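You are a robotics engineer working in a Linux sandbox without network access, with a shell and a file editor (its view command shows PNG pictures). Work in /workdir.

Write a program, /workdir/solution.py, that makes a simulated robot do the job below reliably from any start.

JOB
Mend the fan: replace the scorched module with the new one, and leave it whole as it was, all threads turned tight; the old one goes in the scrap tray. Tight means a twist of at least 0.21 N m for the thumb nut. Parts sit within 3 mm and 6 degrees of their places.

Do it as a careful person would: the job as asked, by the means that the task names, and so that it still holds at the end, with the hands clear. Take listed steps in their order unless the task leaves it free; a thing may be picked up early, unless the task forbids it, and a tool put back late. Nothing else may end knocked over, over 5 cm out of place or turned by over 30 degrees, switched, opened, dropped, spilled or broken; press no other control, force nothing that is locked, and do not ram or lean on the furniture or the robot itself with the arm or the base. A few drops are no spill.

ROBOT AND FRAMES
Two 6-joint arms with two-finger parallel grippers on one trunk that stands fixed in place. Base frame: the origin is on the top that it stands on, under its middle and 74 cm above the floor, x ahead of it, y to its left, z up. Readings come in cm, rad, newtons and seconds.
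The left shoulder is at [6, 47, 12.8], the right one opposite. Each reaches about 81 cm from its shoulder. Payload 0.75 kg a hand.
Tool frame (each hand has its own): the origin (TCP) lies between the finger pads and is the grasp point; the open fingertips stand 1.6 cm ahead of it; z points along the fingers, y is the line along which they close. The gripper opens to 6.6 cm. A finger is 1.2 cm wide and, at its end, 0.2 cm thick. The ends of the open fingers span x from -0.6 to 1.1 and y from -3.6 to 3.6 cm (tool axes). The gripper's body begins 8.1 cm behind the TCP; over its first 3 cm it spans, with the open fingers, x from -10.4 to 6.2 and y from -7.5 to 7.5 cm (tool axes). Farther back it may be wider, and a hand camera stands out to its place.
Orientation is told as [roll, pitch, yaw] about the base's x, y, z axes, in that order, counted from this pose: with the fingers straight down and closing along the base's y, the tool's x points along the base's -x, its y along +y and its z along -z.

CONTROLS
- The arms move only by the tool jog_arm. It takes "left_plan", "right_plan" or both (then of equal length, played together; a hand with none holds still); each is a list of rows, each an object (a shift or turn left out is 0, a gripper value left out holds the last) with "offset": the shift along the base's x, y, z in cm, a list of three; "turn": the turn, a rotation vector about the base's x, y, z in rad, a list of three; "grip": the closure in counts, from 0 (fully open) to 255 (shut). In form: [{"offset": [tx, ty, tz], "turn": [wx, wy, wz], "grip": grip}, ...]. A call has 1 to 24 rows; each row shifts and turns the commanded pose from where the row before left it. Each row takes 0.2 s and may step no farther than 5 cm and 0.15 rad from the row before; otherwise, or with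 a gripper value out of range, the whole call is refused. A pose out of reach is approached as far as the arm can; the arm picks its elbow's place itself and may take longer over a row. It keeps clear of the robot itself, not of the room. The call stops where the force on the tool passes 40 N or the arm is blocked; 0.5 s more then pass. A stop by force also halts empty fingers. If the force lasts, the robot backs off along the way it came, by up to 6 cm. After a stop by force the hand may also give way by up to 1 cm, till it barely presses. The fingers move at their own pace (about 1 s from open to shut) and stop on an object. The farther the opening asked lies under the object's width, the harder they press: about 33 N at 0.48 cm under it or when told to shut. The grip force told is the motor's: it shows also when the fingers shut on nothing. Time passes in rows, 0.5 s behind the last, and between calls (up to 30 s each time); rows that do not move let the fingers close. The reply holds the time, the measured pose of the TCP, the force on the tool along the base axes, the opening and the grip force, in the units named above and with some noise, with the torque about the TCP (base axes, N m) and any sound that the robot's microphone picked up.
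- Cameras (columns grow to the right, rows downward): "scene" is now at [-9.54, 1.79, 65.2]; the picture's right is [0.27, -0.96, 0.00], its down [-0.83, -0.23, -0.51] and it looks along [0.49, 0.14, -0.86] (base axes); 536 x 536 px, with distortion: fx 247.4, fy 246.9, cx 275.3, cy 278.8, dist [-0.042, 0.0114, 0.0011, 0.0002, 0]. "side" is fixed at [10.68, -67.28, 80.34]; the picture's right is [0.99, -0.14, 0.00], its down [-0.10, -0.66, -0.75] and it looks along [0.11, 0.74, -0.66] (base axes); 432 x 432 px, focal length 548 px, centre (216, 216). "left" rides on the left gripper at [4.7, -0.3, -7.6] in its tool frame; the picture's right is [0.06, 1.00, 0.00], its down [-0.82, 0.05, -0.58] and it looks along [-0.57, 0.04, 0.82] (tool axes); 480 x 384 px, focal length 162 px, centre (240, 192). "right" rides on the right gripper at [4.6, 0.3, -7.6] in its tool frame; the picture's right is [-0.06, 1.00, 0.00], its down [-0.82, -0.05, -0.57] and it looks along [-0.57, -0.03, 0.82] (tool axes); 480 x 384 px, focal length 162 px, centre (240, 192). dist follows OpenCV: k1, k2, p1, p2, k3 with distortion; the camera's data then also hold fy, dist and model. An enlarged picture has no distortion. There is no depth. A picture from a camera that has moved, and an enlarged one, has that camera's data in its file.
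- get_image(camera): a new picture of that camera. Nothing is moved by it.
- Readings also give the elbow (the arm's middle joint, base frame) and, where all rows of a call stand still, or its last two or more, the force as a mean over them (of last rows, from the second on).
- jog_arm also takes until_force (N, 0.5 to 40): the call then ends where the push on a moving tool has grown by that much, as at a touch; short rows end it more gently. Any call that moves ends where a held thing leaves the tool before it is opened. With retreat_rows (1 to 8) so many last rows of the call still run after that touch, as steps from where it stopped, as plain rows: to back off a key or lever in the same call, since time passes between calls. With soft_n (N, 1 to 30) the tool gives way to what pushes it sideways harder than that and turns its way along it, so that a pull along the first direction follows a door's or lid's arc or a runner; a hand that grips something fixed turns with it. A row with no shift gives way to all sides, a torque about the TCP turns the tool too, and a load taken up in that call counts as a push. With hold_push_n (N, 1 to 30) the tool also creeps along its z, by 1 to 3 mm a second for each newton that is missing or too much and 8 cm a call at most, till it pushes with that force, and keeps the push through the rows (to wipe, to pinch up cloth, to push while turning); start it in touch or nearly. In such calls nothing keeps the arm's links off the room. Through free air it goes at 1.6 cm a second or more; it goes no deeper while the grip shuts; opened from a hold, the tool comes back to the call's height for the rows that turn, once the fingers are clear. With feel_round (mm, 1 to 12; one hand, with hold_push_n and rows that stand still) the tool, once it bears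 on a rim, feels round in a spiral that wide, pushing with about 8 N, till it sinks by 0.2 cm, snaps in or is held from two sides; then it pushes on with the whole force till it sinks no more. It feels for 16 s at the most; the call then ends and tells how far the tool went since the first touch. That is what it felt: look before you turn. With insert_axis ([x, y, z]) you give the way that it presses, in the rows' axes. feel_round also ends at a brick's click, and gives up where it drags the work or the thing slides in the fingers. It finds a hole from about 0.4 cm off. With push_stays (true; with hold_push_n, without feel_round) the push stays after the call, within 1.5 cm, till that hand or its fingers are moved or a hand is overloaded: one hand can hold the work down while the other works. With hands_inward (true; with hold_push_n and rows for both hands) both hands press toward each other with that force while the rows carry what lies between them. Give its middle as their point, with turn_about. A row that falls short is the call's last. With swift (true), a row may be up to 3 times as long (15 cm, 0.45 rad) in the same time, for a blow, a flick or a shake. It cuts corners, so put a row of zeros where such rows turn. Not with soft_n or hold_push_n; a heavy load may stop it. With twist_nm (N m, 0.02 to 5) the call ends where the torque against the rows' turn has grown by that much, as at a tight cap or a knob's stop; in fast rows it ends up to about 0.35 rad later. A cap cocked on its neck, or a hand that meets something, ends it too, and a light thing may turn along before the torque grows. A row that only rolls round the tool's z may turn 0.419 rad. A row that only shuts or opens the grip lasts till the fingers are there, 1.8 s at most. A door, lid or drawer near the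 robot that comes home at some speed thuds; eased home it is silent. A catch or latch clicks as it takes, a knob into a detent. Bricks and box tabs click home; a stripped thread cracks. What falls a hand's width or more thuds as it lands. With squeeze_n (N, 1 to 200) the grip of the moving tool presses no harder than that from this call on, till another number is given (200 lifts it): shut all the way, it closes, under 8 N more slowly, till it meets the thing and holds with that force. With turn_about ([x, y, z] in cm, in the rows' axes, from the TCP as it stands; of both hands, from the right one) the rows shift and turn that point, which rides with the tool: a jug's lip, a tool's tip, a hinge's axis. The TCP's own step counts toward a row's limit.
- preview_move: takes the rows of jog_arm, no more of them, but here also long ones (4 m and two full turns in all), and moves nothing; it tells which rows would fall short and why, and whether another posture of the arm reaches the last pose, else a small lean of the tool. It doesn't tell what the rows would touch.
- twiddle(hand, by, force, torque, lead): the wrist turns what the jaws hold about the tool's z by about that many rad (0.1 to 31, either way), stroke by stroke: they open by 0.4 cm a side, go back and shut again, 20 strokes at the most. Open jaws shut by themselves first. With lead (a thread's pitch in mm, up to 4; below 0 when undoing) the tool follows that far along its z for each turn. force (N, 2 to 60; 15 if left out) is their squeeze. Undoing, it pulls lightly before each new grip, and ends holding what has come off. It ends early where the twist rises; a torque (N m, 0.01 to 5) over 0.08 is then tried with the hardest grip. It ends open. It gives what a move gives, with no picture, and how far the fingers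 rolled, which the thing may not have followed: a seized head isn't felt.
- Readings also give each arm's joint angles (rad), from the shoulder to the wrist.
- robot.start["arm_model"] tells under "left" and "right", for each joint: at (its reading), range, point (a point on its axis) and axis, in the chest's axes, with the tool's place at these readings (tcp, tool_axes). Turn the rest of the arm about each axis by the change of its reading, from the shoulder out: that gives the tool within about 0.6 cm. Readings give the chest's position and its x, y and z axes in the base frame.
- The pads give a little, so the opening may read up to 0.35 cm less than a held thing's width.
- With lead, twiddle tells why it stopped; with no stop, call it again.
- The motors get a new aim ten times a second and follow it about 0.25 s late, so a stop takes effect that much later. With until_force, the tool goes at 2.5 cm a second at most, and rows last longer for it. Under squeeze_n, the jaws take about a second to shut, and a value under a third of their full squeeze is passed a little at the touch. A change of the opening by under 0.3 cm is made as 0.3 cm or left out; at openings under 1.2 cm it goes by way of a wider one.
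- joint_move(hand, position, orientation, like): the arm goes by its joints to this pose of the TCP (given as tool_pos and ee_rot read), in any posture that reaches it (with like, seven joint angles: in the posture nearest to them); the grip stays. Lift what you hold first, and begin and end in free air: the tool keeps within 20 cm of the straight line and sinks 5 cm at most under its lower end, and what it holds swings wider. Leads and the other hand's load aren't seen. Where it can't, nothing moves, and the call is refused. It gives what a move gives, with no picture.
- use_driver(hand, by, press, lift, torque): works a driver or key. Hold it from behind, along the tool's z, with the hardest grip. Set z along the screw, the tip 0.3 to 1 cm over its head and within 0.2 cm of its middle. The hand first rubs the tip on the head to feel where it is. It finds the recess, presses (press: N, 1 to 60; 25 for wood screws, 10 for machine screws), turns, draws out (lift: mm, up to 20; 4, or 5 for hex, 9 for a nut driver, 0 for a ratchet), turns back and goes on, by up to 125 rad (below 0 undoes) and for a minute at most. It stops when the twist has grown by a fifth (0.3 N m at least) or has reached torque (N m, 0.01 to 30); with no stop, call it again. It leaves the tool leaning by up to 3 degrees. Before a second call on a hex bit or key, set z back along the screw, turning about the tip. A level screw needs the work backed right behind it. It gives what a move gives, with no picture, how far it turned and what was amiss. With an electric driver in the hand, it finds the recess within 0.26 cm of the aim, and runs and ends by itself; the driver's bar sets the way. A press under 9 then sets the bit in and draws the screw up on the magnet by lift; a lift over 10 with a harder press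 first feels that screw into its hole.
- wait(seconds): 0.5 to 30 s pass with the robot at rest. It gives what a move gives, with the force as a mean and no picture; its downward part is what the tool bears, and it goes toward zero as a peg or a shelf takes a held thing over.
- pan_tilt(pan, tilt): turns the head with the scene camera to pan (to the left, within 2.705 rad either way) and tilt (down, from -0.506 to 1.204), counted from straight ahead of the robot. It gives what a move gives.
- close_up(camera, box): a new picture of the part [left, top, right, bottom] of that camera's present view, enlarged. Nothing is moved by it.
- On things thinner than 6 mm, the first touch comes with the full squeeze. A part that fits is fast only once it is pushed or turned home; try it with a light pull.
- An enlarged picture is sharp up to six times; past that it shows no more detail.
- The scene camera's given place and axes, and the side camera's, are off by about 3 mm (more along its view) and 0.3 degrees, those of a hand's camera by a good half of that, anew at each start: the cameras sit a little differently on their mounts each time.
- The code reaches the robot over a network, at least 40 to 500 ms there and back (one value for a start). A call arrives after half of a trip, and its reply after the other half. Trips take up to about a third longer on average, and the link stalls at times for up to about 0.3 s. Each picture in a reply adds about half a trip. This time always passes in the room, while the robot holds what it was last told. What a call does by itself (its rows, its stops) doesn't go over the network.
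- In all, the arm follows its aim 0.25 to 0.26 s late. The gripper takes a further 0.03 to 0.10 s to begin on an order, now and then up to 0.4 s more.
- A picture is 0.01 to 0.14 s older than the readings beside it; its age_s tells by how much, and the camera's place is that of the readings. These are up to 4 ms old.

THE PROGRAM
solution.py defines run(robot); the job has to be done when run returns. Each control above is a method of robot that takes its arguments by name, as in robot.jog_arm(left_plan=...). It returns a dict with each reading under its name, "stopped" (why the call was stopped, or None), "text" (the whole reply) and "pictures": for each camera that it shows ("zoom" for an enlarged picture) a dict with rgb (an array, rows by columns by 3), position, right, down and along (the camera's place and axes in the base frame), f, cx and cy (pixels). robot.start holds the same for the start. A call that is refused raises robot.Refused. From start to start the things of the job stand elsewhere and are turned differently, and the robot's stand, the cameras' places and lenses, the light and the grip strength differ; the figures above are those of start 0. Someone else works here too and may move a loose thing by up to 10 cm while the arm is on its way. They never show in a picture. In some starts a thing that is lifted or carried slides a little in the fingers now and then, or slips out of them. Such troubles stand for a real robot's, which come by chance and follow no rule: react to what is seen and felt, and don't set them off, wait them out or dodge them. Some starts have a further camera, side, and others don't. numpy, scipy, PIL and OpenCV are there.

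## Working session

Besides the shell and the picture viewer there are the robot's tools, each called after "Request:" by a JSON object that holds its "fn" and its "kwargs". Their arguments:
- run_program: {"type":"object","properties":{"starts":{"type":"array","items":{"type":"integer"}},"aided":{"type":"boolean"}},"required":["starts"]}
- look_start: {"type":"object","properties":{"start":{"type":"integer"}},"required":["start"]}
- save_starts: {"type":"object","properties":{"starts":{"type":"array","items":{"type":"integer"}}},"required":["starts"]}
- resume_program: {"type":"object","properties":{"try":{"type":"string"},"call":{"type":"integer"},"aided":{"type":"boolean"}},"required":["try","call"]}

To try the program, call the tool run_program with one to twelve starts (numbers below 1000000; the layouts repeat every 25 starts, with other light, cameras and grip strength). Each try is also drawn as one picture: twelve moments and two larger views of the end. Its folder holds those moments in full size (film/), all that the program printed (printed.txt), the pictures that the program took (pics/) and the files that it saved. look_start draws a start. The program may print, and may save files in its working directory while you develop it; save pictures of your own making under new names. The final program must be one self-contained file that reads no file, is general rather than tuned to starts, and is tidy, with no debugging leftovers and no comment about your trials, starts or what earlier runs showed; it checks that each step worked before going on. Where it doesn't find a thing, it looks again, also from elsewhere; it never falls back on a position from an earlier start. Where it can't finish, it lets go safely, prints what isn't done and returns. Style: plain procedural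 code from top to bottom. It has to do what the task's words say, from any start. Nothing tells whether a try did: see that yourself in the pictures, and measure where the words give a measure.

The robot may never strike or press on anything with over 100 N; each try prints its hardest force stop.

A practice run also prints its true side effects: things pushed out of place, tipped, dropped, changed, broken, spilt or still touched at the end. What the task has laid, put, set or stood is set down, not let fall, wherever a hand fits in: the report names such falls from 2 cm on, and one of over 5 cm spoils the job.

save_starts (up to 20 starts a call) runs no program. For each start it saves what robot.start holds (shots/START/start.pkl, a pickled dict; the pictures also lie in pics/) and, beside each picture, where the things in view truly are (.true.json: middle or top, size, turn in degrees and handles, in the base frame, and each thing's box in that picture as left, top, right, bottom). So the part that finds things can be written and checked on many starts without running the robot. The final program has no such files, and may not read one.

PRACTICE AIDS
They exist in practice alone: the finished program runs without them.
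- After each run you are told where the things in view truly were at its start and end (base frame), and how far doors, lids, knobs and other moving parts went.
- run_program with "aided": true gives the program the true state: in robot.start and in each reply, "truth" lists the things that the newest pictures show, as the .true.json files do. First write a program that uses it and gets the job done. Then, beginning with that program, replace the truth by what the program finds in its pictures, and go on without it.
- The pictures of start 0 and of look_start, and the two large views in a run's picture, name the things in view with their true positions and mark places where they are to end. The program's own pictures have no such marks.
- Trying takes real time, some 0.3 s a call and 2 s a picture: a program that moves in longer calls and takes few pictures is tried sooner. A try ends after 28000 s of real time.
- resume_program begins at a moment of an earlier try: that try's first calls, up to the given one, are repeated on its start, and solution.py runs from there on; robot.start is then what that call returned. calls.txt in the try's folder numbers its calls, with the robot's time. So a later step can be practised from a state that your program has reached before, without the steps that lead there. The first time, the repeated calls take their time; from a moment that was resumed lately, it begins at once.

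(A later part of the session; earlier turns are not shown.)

```bash
cd /workdir; mkdir -p v; cat > mont.py <<'E'
import pickle,sys,numpy as np,cv2
from PIL import Image
cam=sys.argv[1]; ids=[int(a) for a in sys.argv[2:]]
ims=[pickle.load(open(f'shots/{i}/start.pkl','rb'))['pictures'][cam]['rgb'] for i in ids]
while len(ims)%3: ims.append(ims[0]*0)
Image.fromarray(np.vstack([np.hstack(ims[i:i+3]) for i in range(0,len(ims),3)])).save('v/m.png')
E
python3 mont.py scene 1 2 4 11 16 24
cat > solution.py <<'E'
import numpy as np
def run(robot):
    s=robot.start
    T={t['name']:t for t in s['truth']}
    print(s['truth'])
    for n in ['stove fan leaflet','stove fan head','new module','scrap tray']:
        if n in T:
            pass
    robot.close_up(camera='scene',box=[280,140,480,340])
    robot.close_up(camera='scene',box=[300,140,400,240])
    robot.close_up(camera='scene',box=[370,200,470,300])
    robot.close_up(camera='scene',box=[280,210,380,310])
    robot.close_up(camera='scene',box=[320,250,420,350])
    robot.close_up(camera='scene',box=[215,215,305,305])
    robot.close_up(camera='scene',box=[240,280,330,370])
    robot.close_up(camera='side',box=[205,160,305,260])
    robot.close_up(camera='side',box=[140,235,212,307])
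    robot.close_up(camera='left',box=[70,40,190,136])
E
```

```text
(no output)
```

View /workdir/v/m.png

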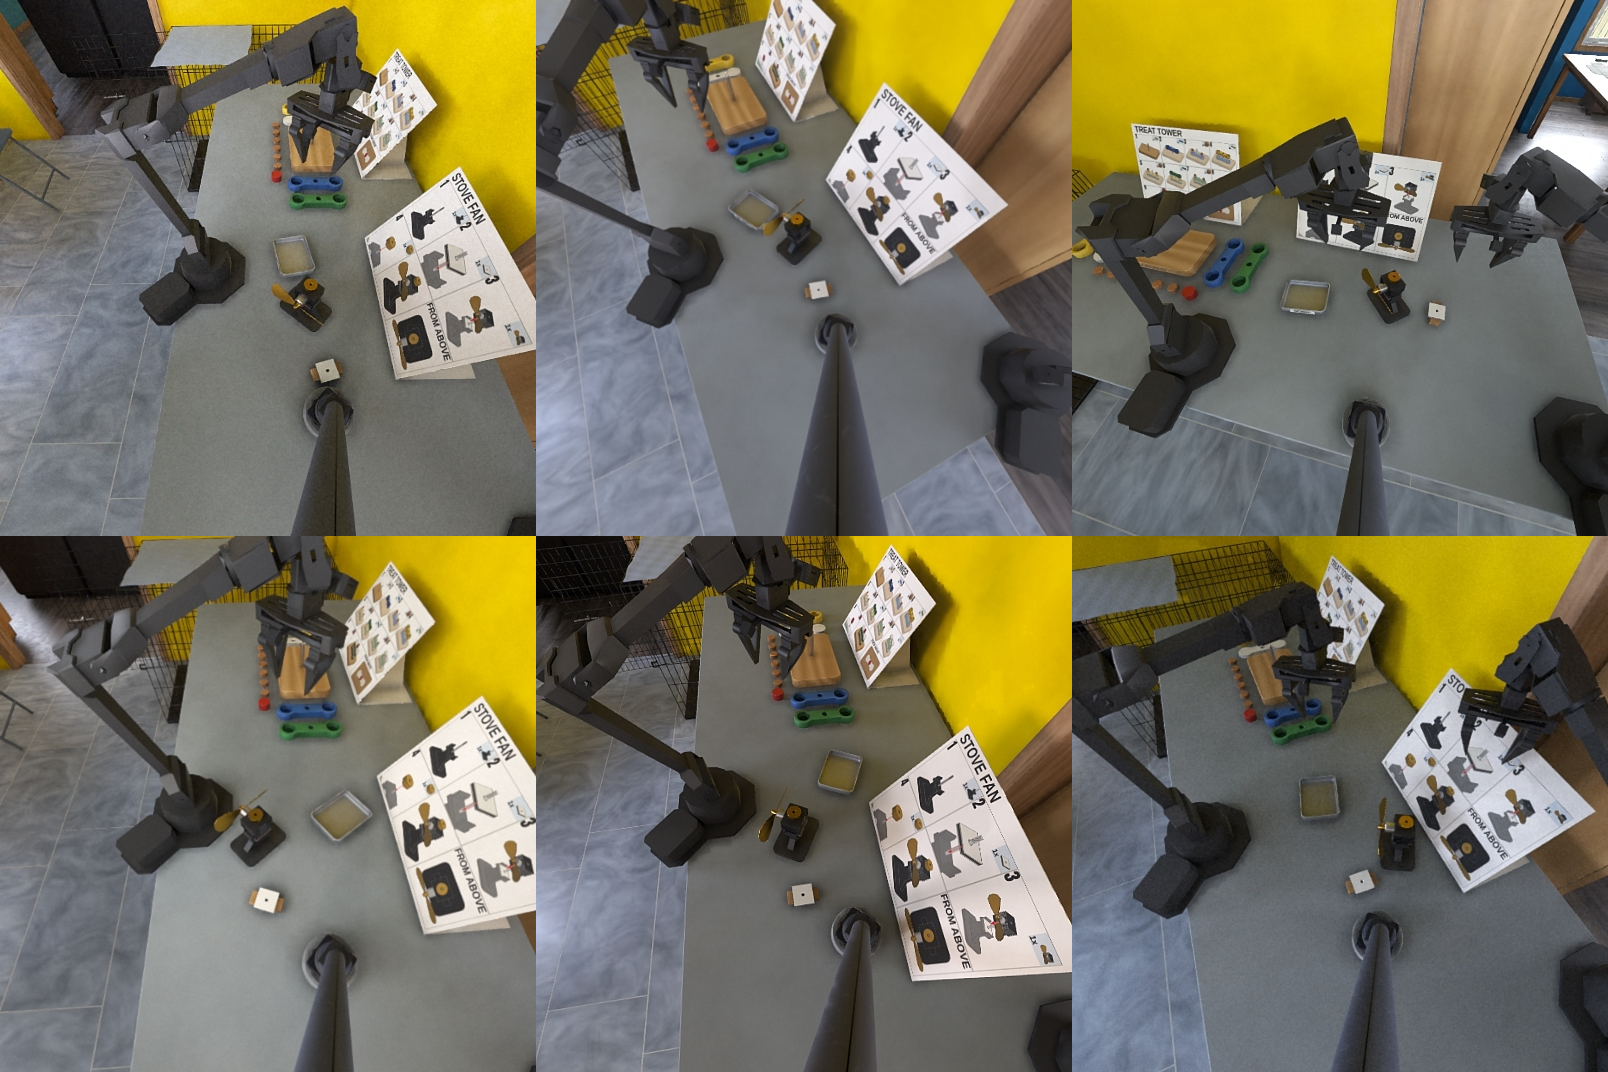

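Request:
{"fn": "run_program", "kwargs": {"starts": [0], "aided": true}}

```text
start 0: the program ran to its end; ended at 2 s after 10 calls; force stops 0; side effects: none; picture: runs/003_start0/film.png
truly, at the start (base frame, cm): stove fan foot middle [30.6, 17.6, 6.1], turned -104.0 degrees; new module middle [13.4, 6.2, 1.7], turned -118.0 degrees; stove fan head middle [28.9, 18.0, 9.0], turned -104.0 degrees; thumb nut middle [30.6, 17.6, 12.0], turned -104.0 degrees; scrap top [13.3, 28.8, 0.4], turned -146.0 degrees; left curio cabinet left door middle [50.7, -62.7, 26.0], turned to 0.0 degrees (shut 0.0, open 100.0); green swivel arm middle [49.1, 42.1, 1.2], turned -45.0 degrees; scrap tray middle [13.3, 28.8, 1.1], turned -146.0 degrees; stove fan leaflet middle [36.7, -8.6, 13.3], turned -134.0 degrees; blue swivel arm middle [55.5, 48.4, 1.2], turned -45.0 degrees; tower knob middle [48.7, 61.0, 1.2], turned -135.0 degrees
truly, at the end (base frame, cm): stove fan foot middle [30.6, 17.6, 6.1], turned -104.0 degrees; new module middle [13.4, 6.2, 1.7], turned -118.0 degrees; stove fan head middle [28.9, 18.0, 9.0], turned -104.0 degrees; thumb nut middle [30.6, 17.6, 12.0], turned -104.0 degrees; scorched module middle [30.6, 17.6, 6.5], turned -104.0 degrees; scrap top [13.3, 28.8, 0.4], turned -146.0 degrees; left curio cabinet left door middle [50.7, -62.7, 26.0], turned to 0.0 degrees (shut 0.0, open 100.0); green swivel arm middle [49.1, 42.1, 1.2], turned -45.0 degrees; scrap tray middle [13.3, 28.8, 1.1], turned -146.0 degrees; stove fan leaflet middle [36.7, -8.6, 13.3], turned -134.0 degrees; blue swivel arm middle [55.5, 48.4, 1.2], turned -45.0 degrees; tower knob middle [48.7, 61.0, 1.2], turned -135.0 degrees
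truly, parts that move: left curio cabinet left door turns from 0 (shut) to 100 (open) degrees: 0 at the start, 0 to 0 on the way, 0 at the end
[{'name': 'stove fan foot', 'centre': [30.6, 17.6, 6.1], 'size': [12.4, 8.4, 12.2], 'yaw': -104.0, 'tilt': 0, 'foot_top_z': [0.0, 12.2]}, {'name': 'new module', 'centre': [13.4, 6.2, 1.7], 'size': [4.4, 4.4, 0.6], 'yaw': -118.0, 'tilt': 0, 'foot_top_z': [1.4, 2.0]}, {'name': 'stove fan head', 'centre': [28.9, 18.0, 9.0], 'size': [15.2, 7.9, 4.5], 'yaw': -104.0, 'tilt': 0, 'foot_top_z': [6.8, 11.3]}, {'name': 'thumb nut', 'centre': [30.6, 17.6, 12.0], 'size': [3.0, 3.0, 1.6], 'yaw': -104.0, 'tilt': 0, 'foot_top_z': [11.2, 12.8]}, {'name': 'scrap', 'top': [13.3, 28.8, 0.4], 'size': [12.4, 9.4], 'yaw': -146.0}, {'name': 'left curio cabinet left door', 'centre': [50.7, -62.7, 26.0], 'handles': [[60.0, -76.6, 31.0]], 'moves': 'turns', 'axis': [0.0, 0.0, -1.0], 'pivot': [36.8, -50.2, -74.0], 'now': 0.0, 'shut_open': [0.0, 100.0]}, {'name': 'green swivel arm', 'centre': [49.1, 42.1, 1.2], 'size': [19.5, 5.8, 2.4], 'yaw': -45.0, 'tilt': 0, 'foot_top_z': [0.0, 2.4]}, {'name': 'scrap tray', 'centre': [13.3, 28.8, 1.1], 'size': [13.0, 10.0, 2.2], 'yaw': -146.0, 'tilt': 0, 'foot_top_z': [0.0, 2.2]}, {'name': 'stove fan leaflet', 'centre': [36.7, -8.6, 13.3], 'size': [42.0, 19.3, 26.5], 'yaw': -134.0, 'tilt': 0, 'foot_top_z': [0.0, 26.5]}, {'name': 'blue swivel arm', 'centre': [55.5, 48.4, 1.2], 'size': [19.5, 5.8, 2.4], 'yaw': -45.0, 'tilt': 0, 'foot_top_z': [0.0, 2.4]}, {'name': 'tower knob', 'centre': [48.7, 61.0, 1.2], 'size': [3.9, 3.9, 2.4], 'yaw': -135.0, 'tilt': 0, 'foot_top_z': [0.0, 2.4]}]
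```

```bash
cd /workdir; ls runs/003_start0 runs/003_start0/pics; cat runs/003_start0/calls.txt; cat runs/003_start0/pics/001*.json; python3 -c "
from PIL import Image
import glob
fs=sorted(glob.glob('runs/003_start0/pics/*zoom*.png'))
print([(f,Image.open(f).size) for f in fs])
"
```

```text
runs/003_start0:
calls.txt
film
film.png
pics
printed.txt
solution.py

runs/003_start0/pics:
000_left.json
000_left.png
000_right.json
000_right.png
000_scene.json
000_scene.png
000_side.json
000_side.png
001_zoom.json
001_zoom.png
002_zoom.json
002_zoom.png
003_zoom.json
003_zoom.png
004_zoom.json
004_zoom.png
005_zoom.json
005_zoom.png
006_zoom.json
006_zoom.png
007_zoom.json
007_zoom.png
008_zoom.json
008_zoom.png
009_zoom.json
009_zoom.png
010_zoom.json
010_zoom.png
1 0.1 s close_up
2 0.2 s close_up
3 0.4 s close_up
4 0.6 s close_up
5 0.8 s close_up
6 0.9 s close_up
7 1.1 s close_up
8 1.3 s close_up
9 1.4 s close_up
10 1.6 s close_up
{"position": [-9.54, 1.79, 65.2], "right": [0.2674, -0.9636, 0.0], "down": [-0.8317, -0.2308, -0.505], "along": [0.4866, 0.135, -0.8631], "f": 641.0, "cx": -12.3, "cy": 373.5, "age_s": 0.028}[('runs/003_start0/pics/001_zoom.png', (536, 536)), ('runs/003_start0/pics/002_zoom.png', (536, 536)), ('runs/003_start0/pics/003_zoom.png', (536, 536)), ('runs/003_start0/pics/004_zoom.png', (536, 536)), ('runs/003_start0/pics/005_zoom.png', (536, 536)), ('runs/003_start0/pics/006_zoom.png', (536, 536)), ('runs/003_start0/pics/007_zoom.png', (536, 536)), ('runs/003_start0/pics/008_zoom.png', (432, 432)), ('runs/003_start0/pics/009_zoom.png', (432, 432)), ('runs/003_start0/pics/010_zoom.png', (480, 384))]
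```

```bash
cd /workdir; cat > tile.py <<'E'
import sys
from PIL import Image, ImageDraw
n=int(sys.argv[1]); fs=sys.argv[2:]
ims=[Image.open(f).convert('RGB') for f in fs]
w=max(i.width for i in ims);h=max(i.height for i in ims)
M=Image.new('RGB',(w*n,h*((len(ims)+n-1)//n)))
for k,i in enumerate(ims):
    ImageDraw.Draw(i).text((3,3),fs[k].split('/')[-1],fill=(255,0,255))
    M.paste(i,(k%n*w,k//n*h))
M.save('v/m.png')
E
python3 tile.py 3 runs/003_start0/pics/00[1-6]_zoom.png; cp v/m.png v/m1.png;  python3 tile.py 2 runs/003_start0/pics/00[7-9]_zoom.png runs/003_start0/pics/010_zoom.png
```

```text
(no output)
```

View /workdir/v/m1.png

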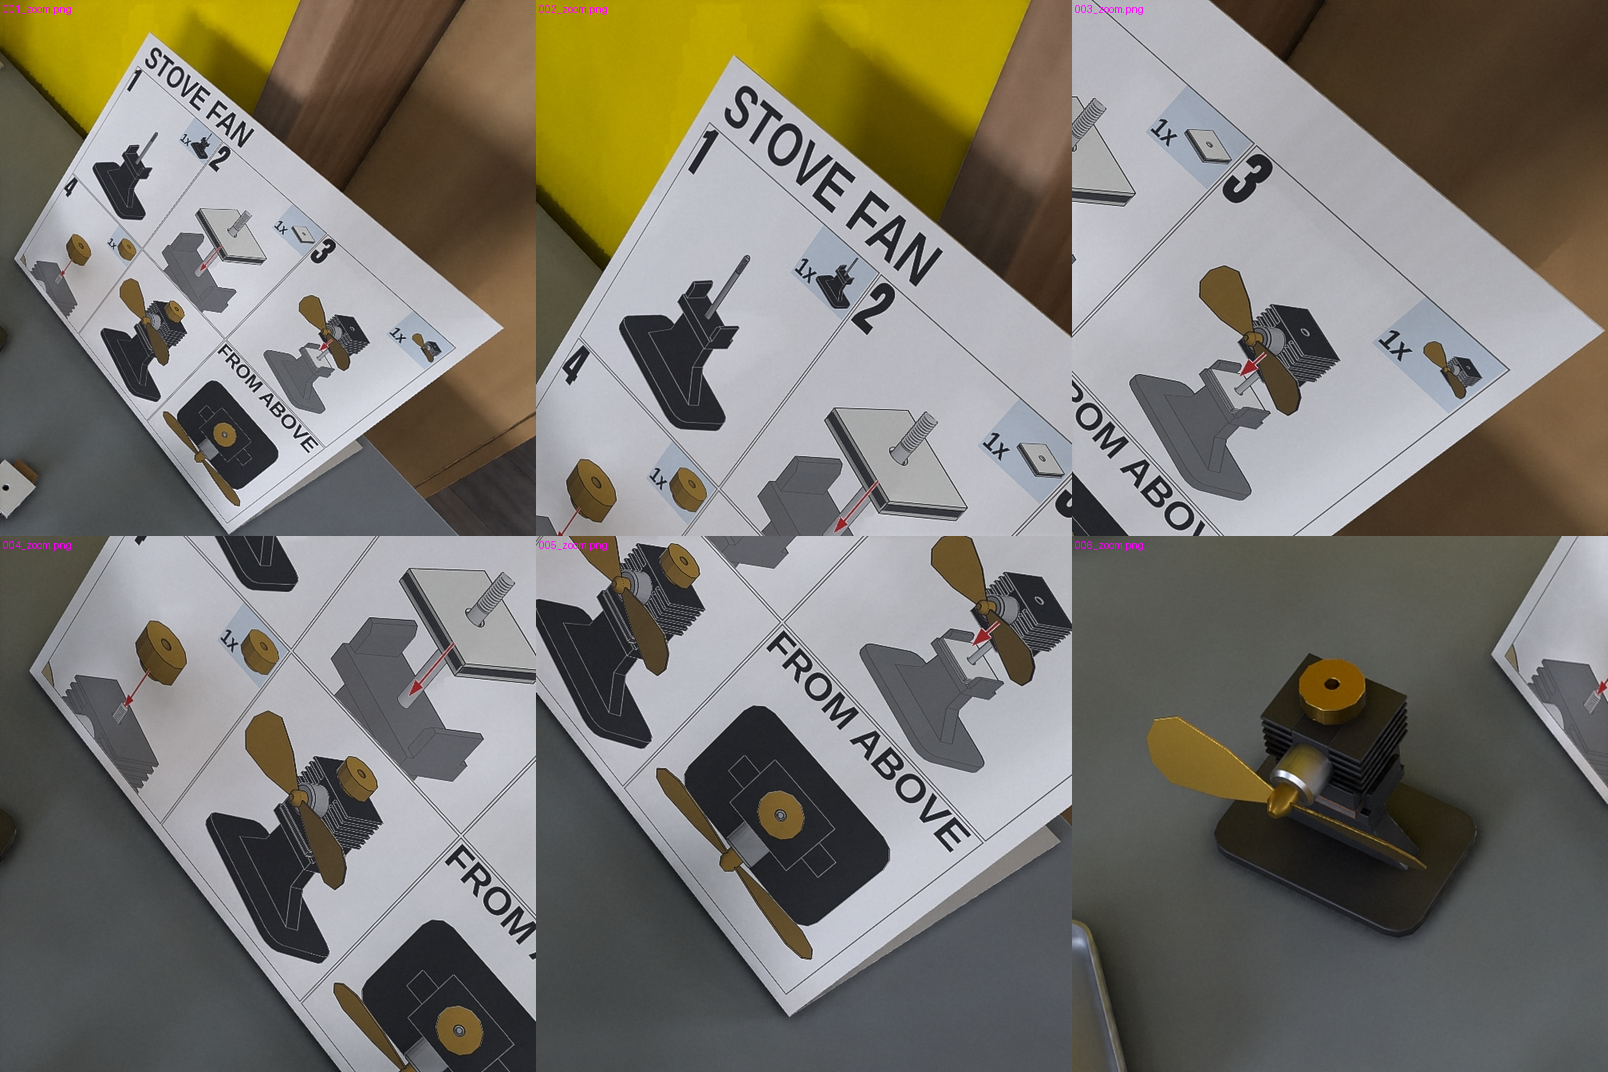

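View /workdir/v/m.png

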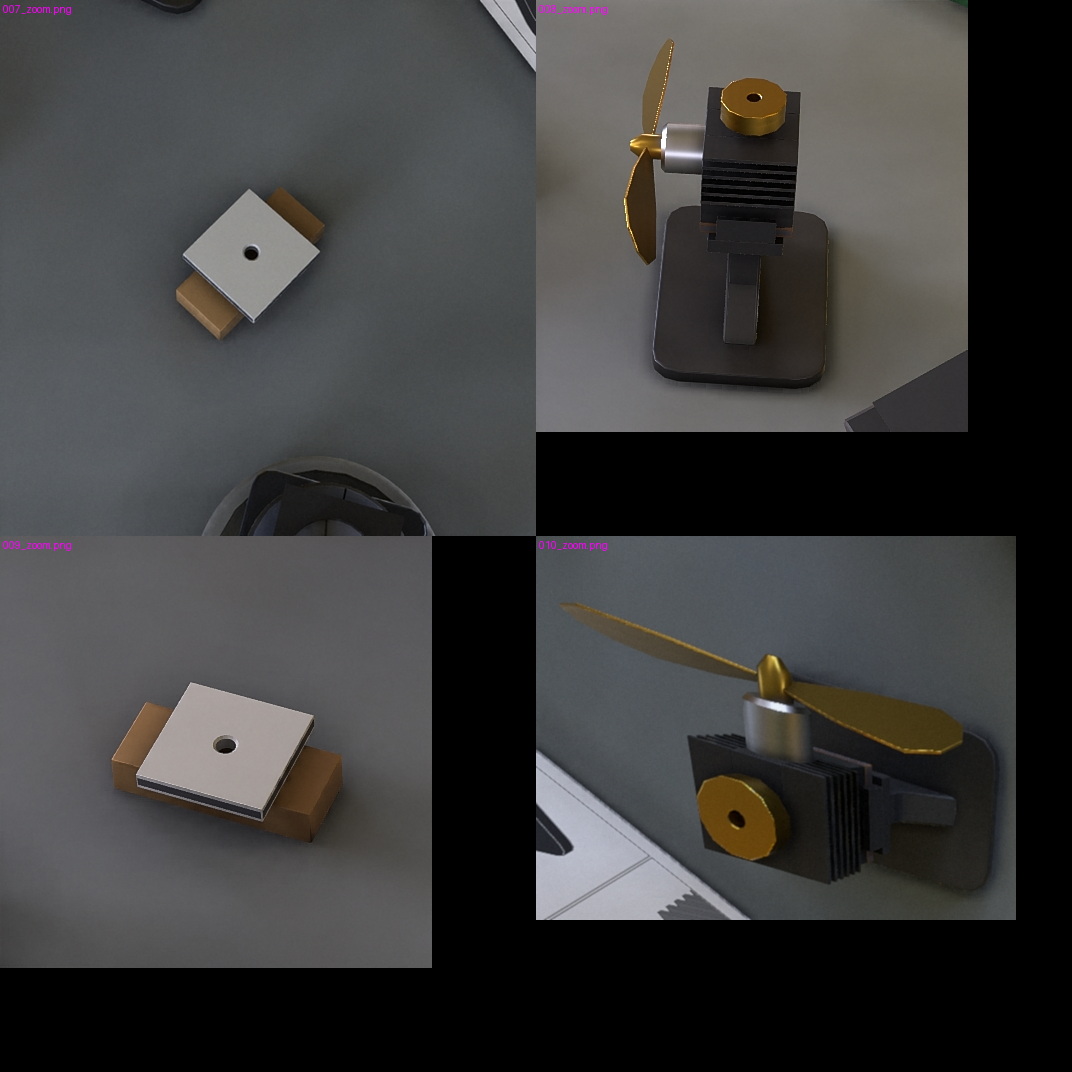

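```bash
cd /workdir; pip list 2>/dev/null | head -40; cat > lib0.py <<'E'
import numpy as np, cv2, pickle
from scipy.spatial.transform import Rotation as Rot
R0=np.diag([-1.,1,-1])
S={}
def note(r):
    S['r']=r
    if r.get('truth'): 
        for t in r['truth']: S.setdefault('T',{})[t['name']]=t
    return r
def pose(h):
    r=S['r']
    return np.array(r[h+'_tool_pos'],float), Rot.from_euler('xyz',r[h+'_ee_rot']).as_matrix()@R0
def down(yaw): return Rot.from_euler('z',yaw).as_matrix()@R0
def rows(d,w,step=3.,turn=.14,grip=None):
    n=max(1,int(np.ceil(max(np.linalg.norm(d)/step,np.linalg.norm(w)/turn))))
    o=[{'offset':[float(a) for a in d/n],'turn':[float(a) for a in w/n]} for _ in range(n)]
    if grip is not None:o[0]['grip']=int(grip)
    return o
def show(tag,h):
    r=S['r']
    print(tag,'t',r['t'],r[h+'_tool_pos'],r[h+'_ee_rot'],'F',r[h+'_contact_force'],'T',r[h+'_wrist_torque'],'w',r[h+'_grip_width'],r[h+'_grasp_force'],r['stopped'])
def jog(robot,h,pl,**k):
    for i in range(0,len(pl),24):
        r=note(robot.jog_arm(**{h+'_plan':pl[i:i+24]},**k))
        if r['stopped']:break
    return r
def goto(robot,h,p,R,n=1,**k):
    for i in range(n):
        p0,Rc=pose(h)
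        jog(robot,h,rows(np.array(p)-p0,Rot.from_matrix(R@Rc.T).as_rotvec()),**k)
        show('goto',h)
E
cat lib0.py > solution.py; cat >> solution.py <<'E'
def run(robot):
    note(robot.start)
    h='left'
    n=np.array(S['T']['thumb nut']['centre']); yaw=np.radians(S['T']['thumb nut']['yaw'])
    R=down(yaw+np.pi/2)
    r=jog(robot,h,[{'offset':[0,0,0]}]); show('zero',h); print(r['text']); print(list(r['pictures']))
    r=jog(robot,h,[{'offset':[0,0,0]}]); show('zero',h)
    goto(robot,h,n+[0,0,12],R,3)
    for d in [[.1,0,0]]*5+[[-.1,0,0]]*6+[[0,.1,0]]*5+[[0,-.1,0]]*6+[[0,0,.1]]*5+[[0,0,-.1]]*6:
        jog(robot,h,[{'offset':d}]); show(str(d),h)
    note(robot.get_image(camera='left'))
    note(robot.get_image(camera='scene'))
    goto(robot,h,n+[0,0,5],R,3)
    note(robot.get_image(camera='left'))
    robot.close_up(camera='left',box=[140,40,340,200])
    print(robot.preview_move(left_plan=[{'offset':[0,-50,0]}])['text'])
E
```

```text
(no output)
```

Request:
{"fn": "run_program", "kwargs": {"starts": [0], "aided": true}}

```text
start 0: the program crashed; ended at 33 s after 40 calls; force stops 0; side effects: none; picture: runs/004_start0/film.png
truly, at the start (base frame, cm): stove fan foot middle [30.6, 17.6, 6.1], turned -104.0 degrees; new module middle [13.4, 6.2, 1.7], turned -118.0 degrees; stove fan head middle [28.9, 18.0, 9.0], turned -104.0 degrees; thumb nut middle [30.6, 17.6, 12.0], turned -104.0 degrees; scrap top [13.3, 28.8, 0.4], turned -146.0 degrees; left curio cabinet left door middle [50.7, -62.7, 26.0], turned to 0.0 degrees (shut 0.0, open 100.0); green swivel arm middle [49.1, 42.1, 1.2], turned -45.0 degrees; scrap tray middle [13.3, 28.8, 1.1], turned -146.0 degrees; stove fan leaflet middle [36.7, -8.6, 13.3], turned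 -134.0 degrees; blue swivel arm middle [55.5, 48.4, 1.2], turned -45.0 degrees; tower knob middle [48.7, 61.0, 1.2], turned -135.0 degrees
truly, at the end (base frame, cm): stove fan foot middle [30.6, 17.6, 6.1], turned -104.0 degrees; new module middle [13.4, 6.2, 1.7], turned -118.0 degrees; stove fan head middle [28.9, 18.0, 9.0], turned -104.0 degrees; thumb nut middle [30.6, 17.6, 12.0], turned -104.0 degrees; scrap top [13.3, 28.8, 0.4], turned -146.0 degrees; stove fan leaflet middle [36.7, -8.6, 13.3], turned -134.0 degrees; module rest middle [13.4, 6.2, 0.7], turned -118.0 degrees; scrap tray middle [13.3, 28.8, 1.1], turned -146.0 degrees; left curio cabinet left door middle [50.7, -62.7, 26.0], turned to 0.0 degrees (shut 0.0, open 100.0); green swivel arm middle [49.1, 42.1, 1.2], turned -45.0 degrees
truly, parts that move: left curio cabinet left door turns from 0 (shut) to 100 (open) degrees: 0 at the start, 0 to 0 on the way, 0 at the end
 T [0.15, 0.17, 0.01] w 6.61 0.0 None
[0, -0.1, 0] t 21.3 [30.82, 17.62, 23.54] [0.005, 0.005, -0.241] F [0.9, -1.0, -1.2] T [0.09, 0.15, 0.0] w 6.61 0.0 None
[0, -0.1, 0] t 22.1 [30.87, 17.56, 23.62] [0.003, 0.002, -0.241] F [-1.9, 2.6, -4.6] T [-0.18, -0.09, -0.02] w 6.61 0.0 None
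[0, -0.1, 0] t 23.0 [30.82, 17.5, 23.66] [0.002, 0.002, -0.242] F [-1.5, 2.2, -4.4] T [-0.15, -0.1, -0.03] w 6.61 0.1 None
[0, -0.1, 0] t 23.8 [30.79, 17.43, 23.75] [0.0, -0.002, -0.243] F [-4.4, 5.7, -4.6] T [-0.1, -0.01, -0.05] w 6.61 0.1 None
[0, 0, 0.1] t 24.6 [30.84, 17.39, 23.81] [0.0, -0.002, -0.243] F [-2.6, 3.8, -3.5] T [-0.22, -0.14, -0.02] w 6.61 0.1 None
[0, 0, 0.1] t 25.5 [30.8, 17.44, 23.93] [0.0, -0.002, -0.243] F [-2.3, 5.5, -4.8] T [-0.24, -0.14, -0.02] w 6.61 0.0 None
[0, 0, 0.1] t 26.3 [30.78, 17.45, 24.04] [0.0, 0.0, -0.243] F [-2.9, 3.8, -5.5] T [-0.26, -0.15, 0.01] w 6.61 0.0 None
[0, 0, 0.1] t 27.1 [30.79, 17.44, 24.1] [0.0, -0.002, -0.243] F [-2.9, 3.9, -4.7] T [-0.22, -0.13, -0.02] w 6.61 0.1 None
[0, 0, 0.1] t 27.9 [30.78, 17.44, 24.2] [0.0, -0.002, -0.243] F [-3.1, 4.4, -5.0] T [-0.25, -0.08, 0.01] w 6.61 0.0 None
[0, 0, -0.1] t 28.7 [30.78, 17.43, 24.22] [0.0, -0.002, -0.243] F [-1.8, 1.8, -2.3] T [-0.04, 0.02, -0.02] w 6.61 0.0 None
[0, 0, -0.1] t 29.5 [30.78, 17.43, 24.22] [0.0, -0.002, -0.243] F [0.1, -0.4, 0.7] T [0.15, 0.22, -0.03] w 6.61 0.1 None
[0, 0, -0.1] t 30.4 [30.81, 17.39, 24.22] [-0.002, -0.004, -0.243] F [2.0, -2.8, 2.3] T [0.17, 0.2, -0.03] w 6.61 0.1 None
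[0, 0, -0.1] t 31.2 [30.82, 17.3, 24.21] [-0.004, -0.007, -0.242] F [2.8, -4.2, 3.6] T [0.19, 0.18, 0.01] w 6.61 0.1 None
[0, 0, -0.1] t 32.0 [30.8, 17.31, 24.12] [-0.004, -0.007, -0.242] F [3.3, -3.2, 4.3] T [0.19, 0.24, -0.03] w 6.61 0.0 None
[0, 0, -0.1] t 32.8 [30.82, 17.29, 24.03] [-0.004, -0.005, -0.243] F [2.9, -3.9, 3.2] T [0.21, 0.24, 0.02] w 6.61 0.1 None
Traceback (most recent call last):
  File "solution.py", line 44, in run
    goto(robot,h,n+[0,0,5],R,3)
    ~~~~^^^^^^^^^^^^^^^^^^^^^^^
  File "solution.py", line 29, in goto
    p0,Rc=pose(h)
          ~~~~^^^
  File "solution.py", line 12, in pose
    return np.array(r[h+'_tool_pos'],float), Rot.from_euler('xyz',r[h+'_ee_rot']).as_matrix()@R0
                    ~^^^^^^^^^^^^^^^
KeyError: 'left_tool_pos'
```

```bash
cd /workdir; head -60 runs/004_start0/printed.txt | cut -c1-200; ls runs/004_start0/pics; python3 tile.py 2 $(ls runs/004_start0/pics/*.png | tail -2)
```

```text
zero t 0.8 [30.76, 38.74, 33.11] [0.002, 0.012, -0.001] F [-2.4, 0.6, -2.1] T [0.04, -0.2, 0.04] w 6.61 0.0 None
t: 0.8
left_tool_pos: [30.76, 38.74, 33.11]
left_ee_rot: [0.002, 0.012, -0.001]
left_contact_force: [-2.4, 0.6, -2.1]
left_mean force: [-1.9, 0.16, -2.68]
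left_wrist_torque: [0.04, -0.2, 0.04]
left_grip_width: 6.61
left_grasp_force: 0.0
left_joint angles: [0.321, -0.262, 0.0, 1.501, 0.002, 1.915, 0.319]
left_elbow: [4.09, 47.59, 43.3]
right_tool_pos: [29.33, -41.1, 32.51]
right_ee_rot: [-0.003, 0.01, 0.0]
right_contact_force: [-1.2, -1.0, -1.8]
right_mean force: [-1.32, -0.06, -1.6]
right_wrist_torque: [0.07, -0.23, -0.01]
right_grip_width: 6.61
right_grasp_force: 0.1
right_joint angles: [0.248, -0.333, 0.0, 1.587, -0.002, 1.901, 0.246]
right_elbow: [1.9, -48.0, 43.11]
left joints allow a turn about the tool's z of: [3.316, -2.618]
chest position: [0.01, -0.0, 12.8]
chest axes: [[1.0, 0.0, 0.0], [0.0, 1.0, 0.0], [0.0, 0.0, 1.0]]
head pan, tilt: [0.271, 1.042]
[]
zero t 1.6 [30.76, 38.74, 33.11] [0.002, 0.012, -0.001] F [-2.9, 0.6, -3.3] T [-0.06, -0.21, 0.02] w 6.61 0.2 None
goto t 4.0 [30.34, 17.87, 23.81] [0.011, 0.009, -0.248] F [-4.6, 6.7, -3.4] T [0.25, 0.17, 0.03] w 6.61 0.1 None
goto t 4.8 [30.51, 17.54, 23.94] [0.0, 0.0, -0.245] F [-4.7, 6.8, -3.5] T [0.26, 0.07, -0.03] w 6.61 0.0 None
goto t 5.7 [30.7, 17.54, 24.04] [-0.002, -0.003, -0.241] F [-6.3, 7.3, -3.7] T [0.01, -0.11, 0.0] w 6.61 0.1 None
[0.1, 0, 0] t 6.5 [30.7, 17.54, 24.04] [-0.002, -0.003, -0.241] F [-5.4, 7.0, -5.0] T [0.0, 0.04, 0.03] w 6.61 0.2 None
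[0.1, 0, 0] t 7.3 [30.83, 17.44, 24.1] [-0.004, -0.005, -0.241] F [-5.6, 6.9, -5.5] T [-0.15, -0.05, 0.04] w 6.61 0.1 None
[0.1, 0, 0] t 8.1 [30.94, 17.48, 24.02] [-0.002, -0.005, -0.241] F [-6.2, 7.0, -4.7] T [0.02, 0.06, 0.01] w 6.61 0.0 None
[0.1, 0, 0] t 8.9 [31.13, 17.54, 24.05] [-0.004, -0.005, -0.241] F [-6.4, 6.6, -4.5] T [-0.12, -0.02, 0.03] w 6.61 0.1 None
[0.1, 0, 0] t 9.8 [31.13, 17.54, 24.06] [-0.004, -0.005, -0.241] F [-6.5, 6.7, -4.8] T [-0.05, -0.02, 0.02] w 6.61 0.1 None
[-0.1, 0, 0] t 10.6 [31.16, 17.51, 24.09] [-0.003, -0.007, -0.241] F [-5.3, 6.2, -4.3] T [-0.18, -0.07, -0.01] w 6.61 0.0 None
[-0.1, 0, 0] t 11.4 [31.16, 17.51, 24.09] [-0.003, -0.007, -0.241] F [-5.8, 7.0, -4.8] T [-0.19, -0.1, -0.02] w 6.61 0.1 None
[-0.1, 0, 0] t 12.2 [31.16, 17.51, 24.09] [-0.003, -0.007, -0.241] F [-4.7, 6.5, -4.6] T [-0.19, -0.1, -0.02] w 6.61 0.0 None
[-0.1, 0, 0] t 13.0 [31.09, 17.46, 24.09] [-0.003, -0.007, -0.241] F [-1.9, 1.9, -1.8] T [-0.15, -0.03, -0.01] w 6.61 0.0 None
[-0.1, 0, 0] t 13.9 [30.97, 17.34, 24.06] [-0.003, -0.007, -0.243] F [0.4, -0.4, 0.3] T [-0.1, 0.01, -0.01] w 6.61 0.0 None
[-0.1, 0, 0] t 14.8 [30.96, 17.33, 24.06] [-0.003, -0.007, -0.243] F [2.5, -2.9, 0.3] T [-0.05, -0.01, -0.01] w 6.61 0.1 None
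[0, 0.1, 0] t 15.6 [30.92, 17.36, 24.01] [-0.003, -0.005, -0.243] F [4.5, -5.7, 3.1] T [0.07, 0.12, -0.02] w 6.61 0.0 None
[0, 0.1, 0] t 16.4 [30.84, 17.46, 23.79] [0.002, 0.0, -0.243] F [4.6, -5.9, 2.5] T [0.08, 0.16, 0.02] w 6.61 0.0 None
[0, 0.1, 0] t 17.2 [30.8, 17.48, 23.67] [0.003, 0.003, -0.242] F [6.3, -8.5, 4.8] T [0.17, 0.21, -0.03] w 6.61 0.1 None
[0, 0.1, 0] t 18.0 [30.82, 17.62, 23.54] [0.005, 0.005, -0.241] F [7.6, -9.4, 3.3] T [0.18, 0.24, 0.03] w 6.61 0.0 None
[0, 0.1, 0] t 18.9 [30.82, 17.62, 23.53] [0.005, 0.005, -0.241] F [7.9, -10.1, 4.6] T [0.22, 0.24, 0.05] w 6.61 0.0 None
[0, -0.1, 0] t 19.7 [30.82, 17.62, 23.53] [0.005, 0.005, -0.241] F [7.7, -9.2, 3.4] T [0.2, 0.21, 0.06] w 6.61 0.0 None
[0, -0.1, 0] t 20.5 [30.82, 17.62, 23.54] [0.005, 0.005, -0.241] F [4.0, -5.2, 1.1] T [0.15, 0.17, 0.01] w 6.61 0.0 None
[0, -0.1, 0] t 21.3 [30.82, 17.62, 23.54] [0.005, 0.005, -0.241] F [0.9, -1.0, -1.2] T [0.09, 0.15, 0.0] w 6.61 0.0 None
[0, -0.1, 0] t 22.1 [30.87, 17.56, 23.62] [0.003, 0.002, -0.241] F [-1.9, 2.6, -4.6] T [-0.18, -0.09, -0.02] w 6.61 0.0 None
[0, -0.1, 0] t 23.0 [30.82, 17.5, 23.66] [0.002, 0.002, -0.242] F [-1.5, 2.2, -4.4] T [-0.15, -0.1, -0.03] w 6.61 0.1 None
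[0, -0.1, 0] t 23.8 [30.79, 17.43, 23.75] [0.0, -0.002, -0.243] F [-4.4, 5.7, -4.6] T [-0.1, -0.01, -0.05] w 6.61 0.1 None
[0, 0, 0.1] t 24.6 [30.84, 17.39, 23.81] [0.0, -0.002, -0.243] F [-2.6, 3.8, -3.5] T [-0.22, -0.14, -0.02] w 6.61 0.1 None
[0, 0, 0.1] t 25.5 [30.8, 17.44, 23.93] [0.0, -0.002, -0.243] F [-2.3, 5.5, -4.8] T [-0.24, -0.14, -0.02] w 6.61 0.0 None
[0, 0, 0.1] t 26.3 [30.78, 17.45, 24.04] [0.0, 0.0, -0.243] F [-2.9, 3.8, -5.5] T [-0.26, -0.15, 0.01] w 6.61 0.0 None
[0, 0, 0.1] t 27.1 [30.79, 17.44, 24.1] [0.0, -0.002, -0.243] F [-2.9, 3.9, -4.7] T [-0.22, -0.13, -0.02] w 6.61 0.1 None
[0, 0, 0.1] t 27.9 [30.78, 17.44, 24.2] [0.0, -0.002, -0.243] F [-3.1, 4.4, -5.0] T [-0.25, -0.08, 0.01] w 6.61 0.0 None
[0, 0, -0.1] t 28.7 [30.78, 17.43, 24.22] [0.0, -0.002, -0.243] F [-1.8, 1.8, -2.3] T [-0.04, 0.02, -0.02] w 6.61 0.0 None
[0, 0, -0.1] t 29.5 [30.78, 17.43, 24.22] [0.0, -0.002, -0.243] F [0.1, -0.4, 0.7] T [0.15, 0.22, -0.03] w 6.61 0.1 None
[0, 0, -0.1] t 30.4 [30.81, 17.39, 24.22] [-0.002, -0.004, -0.243] F [2.0, -2.8, 2.3] T [0.17, 0.2, -0.03] w 6.61 0.1 None
[0, 0, -0.1] t 31.2 [30.82, 17.3, 24.21] [-0.004, -0.007, -0.242] F [2.8, -4.2, 3.6] T [0.19, 0.18, 0.01] w 6.61 0.1 None
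000_left.json
000_left.png
000_right.json
000_right.png
000_scene.json
000_scene.png
000_side.json
000_side.png
044_left.json
044_left.png
045_scene.json
045_scene.png
```

View /workdir/v/m.png

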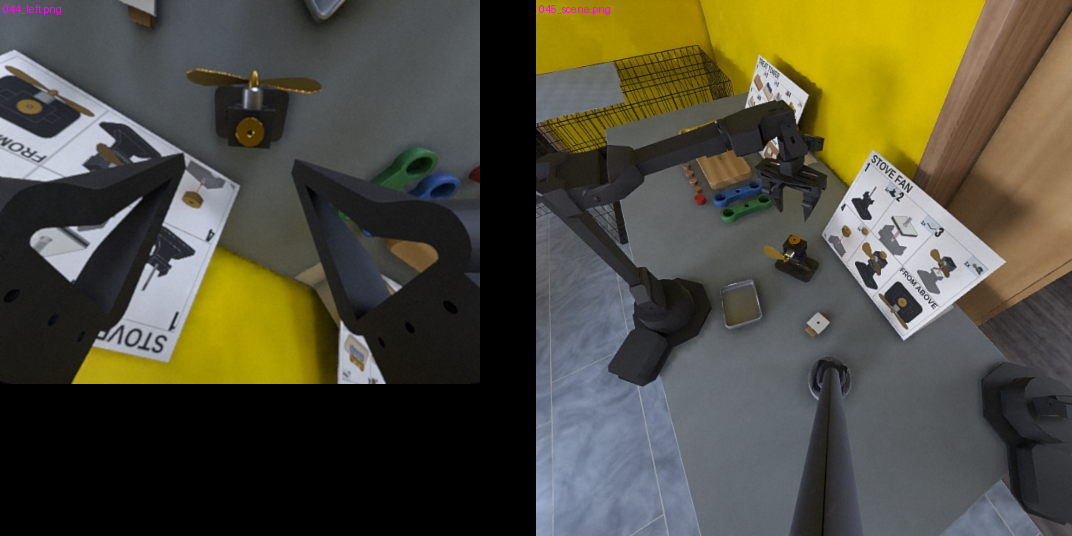

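```bash
cd /workdir; python3 - <<'E'
s=open('lib0.py').read()
s=s.replace("    S['r']=r\n","    if 'left_tool_pos' in r: S['r']=r\n")
s+='''
def proj(c,P):
    d=np.atleast_2d(P)-c['position']
    z=d@c['along']
    return np.c_[c['cx']+c['f']*(d@c['right'])/z,c['cy']+c['f']*(d@c['down'])/z]
LOG=[]
def zoom(robot,cam,box,tag=''):
    r=note(robot.close_up(camera=cam,box=[float(b) for b in box]))
    p=r['pictures']['zoom']
    LOG.append(dict(tag=tag,cam=cam,pic=p,r={k:v for k,v in S['r'].items() if k!='pictures'},T=dict(S.get('T',{})),box=box))
    return p
def handcam(h):
    p,R=pose(h); m=S['mount'][h]
    return dict(position=p+R@m[0],right=R@m[1],down=R@m[2],along=R@m[3],f=m[4],cx=240,cy=192)
def init(robot):
    note(robot.start); S['mount']={}
    for h in ('left','right'):
        p,R=pose(h); c=robot.start['pictures'][h] if h in robot.start['pictures'] else robot.get_image(camera=h)['pictures'][h]
        S['mount'][h]=(R.T@(c['position']-p),R.T@c['right'],R.T@c['down'],R.T@c['along'],c['f'])
def zoom_at(robot,h,P,m=12,tag=''):
    u=proj(handcam(h),P); lo=u.min(0)-m; hi=u.max(0)+m
    c=(lo+hi)/2; w=max(hi[0]-lo[0],(hi[1]-lo[1])*1.25,80); s=np.array([w,w*.8])/2
    c=np.clip(c,s,np.array([480,384])-s)
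    return zoom(robot,h,[*(c-s),*(c+s)],tag)
def dump(): pickle.dump(LOG,open('log.pkl','wb'))
'''
open('lib0.py','w').write(s)
E
cat lib0.py > solution.py; cat >> solution.py <<'E'
def run(robot):
    init(robot)
    h='left'
    n=np.array(S['T']['thumb nut']['centre']); yaw=np.radians(S['T']['thumb nut']['yaw'])
    Rf=Rot.from_euler('z',yaw).as_matrix()
    P=np.array([[x,y,0] for x in(-6.2,6.2) for y in(-4.2,4.2)]+[[x,y,12.8] for x in(-2.5,2.5) for y in(-2.5,2.5)])@Rf.T+[n[0],n[1],0]
    for dy,off in [(1.57,[0,0,12]),(1.57,[0,0,6]),(1.57,[0,0,3.5]),(1.57,[0,0,6]),(.8,[0,0,6]),(0,[0,0,6]),(0,[0,0,3.5]),(0,[0,0,6]),(-.8,[0,0,6]),(0,[0,0,6]),(1.57,[0,0,6]),(2.3,[0,0,6]),(3.14,[0,0,6]),(3.14,[0,0,3.5]),(3.14,[0,0,6]),(1.57,[0,0,6]),(1.57,[-4,4,6]),(1.57,[0,0,6]),(1.57,[3,3,6]),(1.57,[0,0,6]),(1.57,[-3,-3,6]),(1.57,[0,0,6])]:
        goto(robot,h,n+off,down(yaw+dy),2)
        zoom_at(robot,h,P)
    dump()
E
```

```text
(no output)
```

Request:
{"fn": "run_program", "kwargs": {"starts": [0], "aided": true}}

```text
start 0: the program ran to its end; ended at 53 s after 66 calls; force stops 0; side effects: none; picture: runs/005_start0/film.png
truly, at the start (base frame, cm): stove fan foot middle [30.6, 17.6, 6.1], turned -104.0 degrees; new module middle [13.4, 6.2, 1.7], turned -118.0 degrees; stove fan head middle [28.9, 18.0, 9.0], turned -104.0 degrees; thumb nut middle [30.6, 17.6, 12.0], turned -104.0 degrees; scrap top [13.3, 28.8, 0.4], turned -146.0 degrees; left curio cabinet left door middle [50.7, -62.7, 26.0], turned to 0.0 degrees (shut 0.0, open 100.0); green swivel arm middle [49.1, 42.1, 1.2], turned -45.0 degrees; scrap tray middle [13.3, 28.8, 1.1], turned -146.0 degrees; stove fan leaflet middle [36.7, -8.6, 13.3], turned -134.0 degrees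; blue swivel arm middle [55.5, 48.4, 1.2], turned -45.0 degrees; tower knob middle [48.7, 61.0, 1.2], turned -135.0 degrees
truly, at the end (base frame, cm): stove fan foot middle [30.6, 17.6, 6.1], turned -104.0 degrees; new module middle [13.4, 6.2, 1.7], turned -118.0 degrees; stove fan head middle [28.9, 18.0, 9.0], turned -104.0 degrees; thumb nut middle [30.6, 17.6, 12.0], turned -104.0 degrees; scorched module middle [30.6, 17.6, 6.5], turned -104.0 degrees; scrap top [13.3, 28.8, 0.4], turned -146.0 degrees; module rest middle [13.4, 6.2, 0.7], turned -118.0 degrees; scrap tray middle [13.3, 28.8, 1.1], turned -146.0 degrees; stove fan leaflet middle [36.7, -8.6, 13.3], turned -134.0 degrees; left curio cabinet left door middle [50.7, -62.7, 26.0], turned to 0.0 degrees (shut 0.0, open 100.0); green swivel arm middle [49.1, 42.1, 1.2], turned -45.0 degrees; blue swivel arm middle [55.5, 48.4, 1.2], turned -45.0 degrees
truly, parts that move: left curio cabinet left door turns from 0 (shut) to 100 (open) degrees: 0 at the start, 0 to 0 on the way, 0 at the end
o t 29.6 [30.56, 17.52, 17.69] [0.003, -0.002, 0.482] F [4.5, -6.2, 2.8] T [0.12, 0.29, -0.02] w 6.61 0.0 None
goto t 30.4 [30.53, 17.56, 17.69] [0.005, -0.002, 0.482] F [2.1, -3.3, -0.4] T [-0.29, -0.13, -0.01] w 6.61 0.1 None
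goto t 32.5 [30.75, 17.86, 17.89] [0.0, -0.019, 1.328] F [0.2, 0.1, -4.4] T [-0.22, -0.01, -0.03] w 6.61 0.1 None
goto t 33.4 [30.52, 17.57, 17.9] [0.005, -0.007, 1.33] F [2.3, -2.6, -0.9] T [0.26, 0.09, -0.01] w 6.61 0.0 None
goto t 34.3 [30.58, 17.43, 16.09] [-0.014, 0.009, 1.321] F [4.7, -5.8, 2.5] T [0.2, 0.08, -0.01] w 6.61 0.1 None
goto t 35.1 [30.63, 17.74, 15.76] [-0.009, 0.005, 1.325] F [2.4, -3.3, 3.3] T [0.25, 0.12, -0.05] w 6.61 0.1 None
goto t 36.1 [30.58, 17.82, 17.52] [0.008, -0.007, 1.326] F [-3.7, 4.3, -3.6] T [-0.09, -0.22, -0.05] w 6.61 0.1 None
goto t 36.9 [30.69, 17.59, 17.89] [0.003, 0.0, 1.327] F [-2.6, 3.1, -4.7] T [-0.08, -0.25, -0.02] w 6.61 0.0 None
goto t 40.1 [30.43, 17.52, 18.43] [-0.009, 0.03, -0.244] F [-2.8, 1.9, -0.5] T [-0.04, 0.09, 0.04] w 6.61 0.1 None
goto t 41.0 [30.75, 17.47, 17.83] [0.0, 0.005, -0.249] F [5.5, -5.4, 2.5] T [0.13, 0.24, -0.01] w 6.61 0.0 None
goto t 42.2 [26.78, 21.57, 17.96] [0.005, 0.003, -0.248] F [5.0, -6.9, 3.2] T [0.17, 0.23, -0.01] w 6.61 0.0 None
goto t 43.0 [26.5, 21.64, 17.94] [0.005, 0.003, -0.246] F [6.3, -7.1, 1.7] T [0.09, 0.2, -0.01] w 6.61 0.1 None
goto t 44.2 [30.19, 17.77, 18.16] [-0.009, -0.012, -0.237] F [-6.2, 6.2, -4.1] T [-0.23, -0.15, 0.01] w 6.61 0.1 None
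goto t 45.0 [30.65, 17.54, 18.1] [0.0, 0.0, -0.246] F [-6.0, 6.0, -3.4] T [-0.19, -0.19, 0.03] w 6.61 0.0 None
goto t 46.2 [33.83, 20.52, 18.05] [0.002, 0.0, -0.244] F [-4.8, 3.3, -2.6] T [-0.1, -0.2, 0.0] w 6.61 0.0 None
goto t 47.0 [33.83, 20.52, 18.05] [0.002, 0.0, -0.246] F [2.1, -2.5, 1.8] T [0.03, -0.1, -0.02] w 6.61 0.0 None
goto t 48.2 [30.56, 17.6, 17.6] [0.0, 0.002, -0.251] F [5.5, -6.5, 2.8] T [0.27, 0.1, -0.06] w 6.61 0.1 None
goto t 49.0 [30.5, 17.67, 17.65] [0.003, 0.005, -0.25] F [-1.5, 1.8, -5.5] T [-0.18, -0.26, -0.02] w 6.61 0.1 None
goto t 50.2 [27.5, 14.72, 18.58] [-0.007, -0.005, -0.242] F [-4.0, 6.3, -3.8] T [-0.25, -0.05, -0.03] w 6.61 0.0 None
goto t 51.0 [27.6, 14.64, 18.17] [0.002, -0.002, -0.239] F [-3.8, 6.4, -1.3] T [0.17, 0.27, 0.0] w 6.61 0.0 None
goto t 52.2 [30.75, 17.36, 17.49] [0.005, 0.009, -0.246] F [5.1, -6.9, 2.0] T [0.26, 0.09, 0.04] w 6.61 0.1 None
goto t 53.0 [30.59, 17.51, 17.93] [-0.002, 0.0, -0.246] F [8.1, -8.4, 1.9] T [-0.01, 0.15, -0.02] w 6.61 0.2 None
```

```bash
cd /workdir; ls runs/005_start0; F=($(ls runs/005_start0/pics/*zoom.png)); python3 tile.py 3 ${F[0]} ${F[1]} ${F[2]} ${F[4]} ${F[5]} ${F[6]} ${F[11]} ${F[12]} ${F[13]}
```

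```text
calls.txt
film
film.png
log.pkl
pics
printed.txt
solution.py
```

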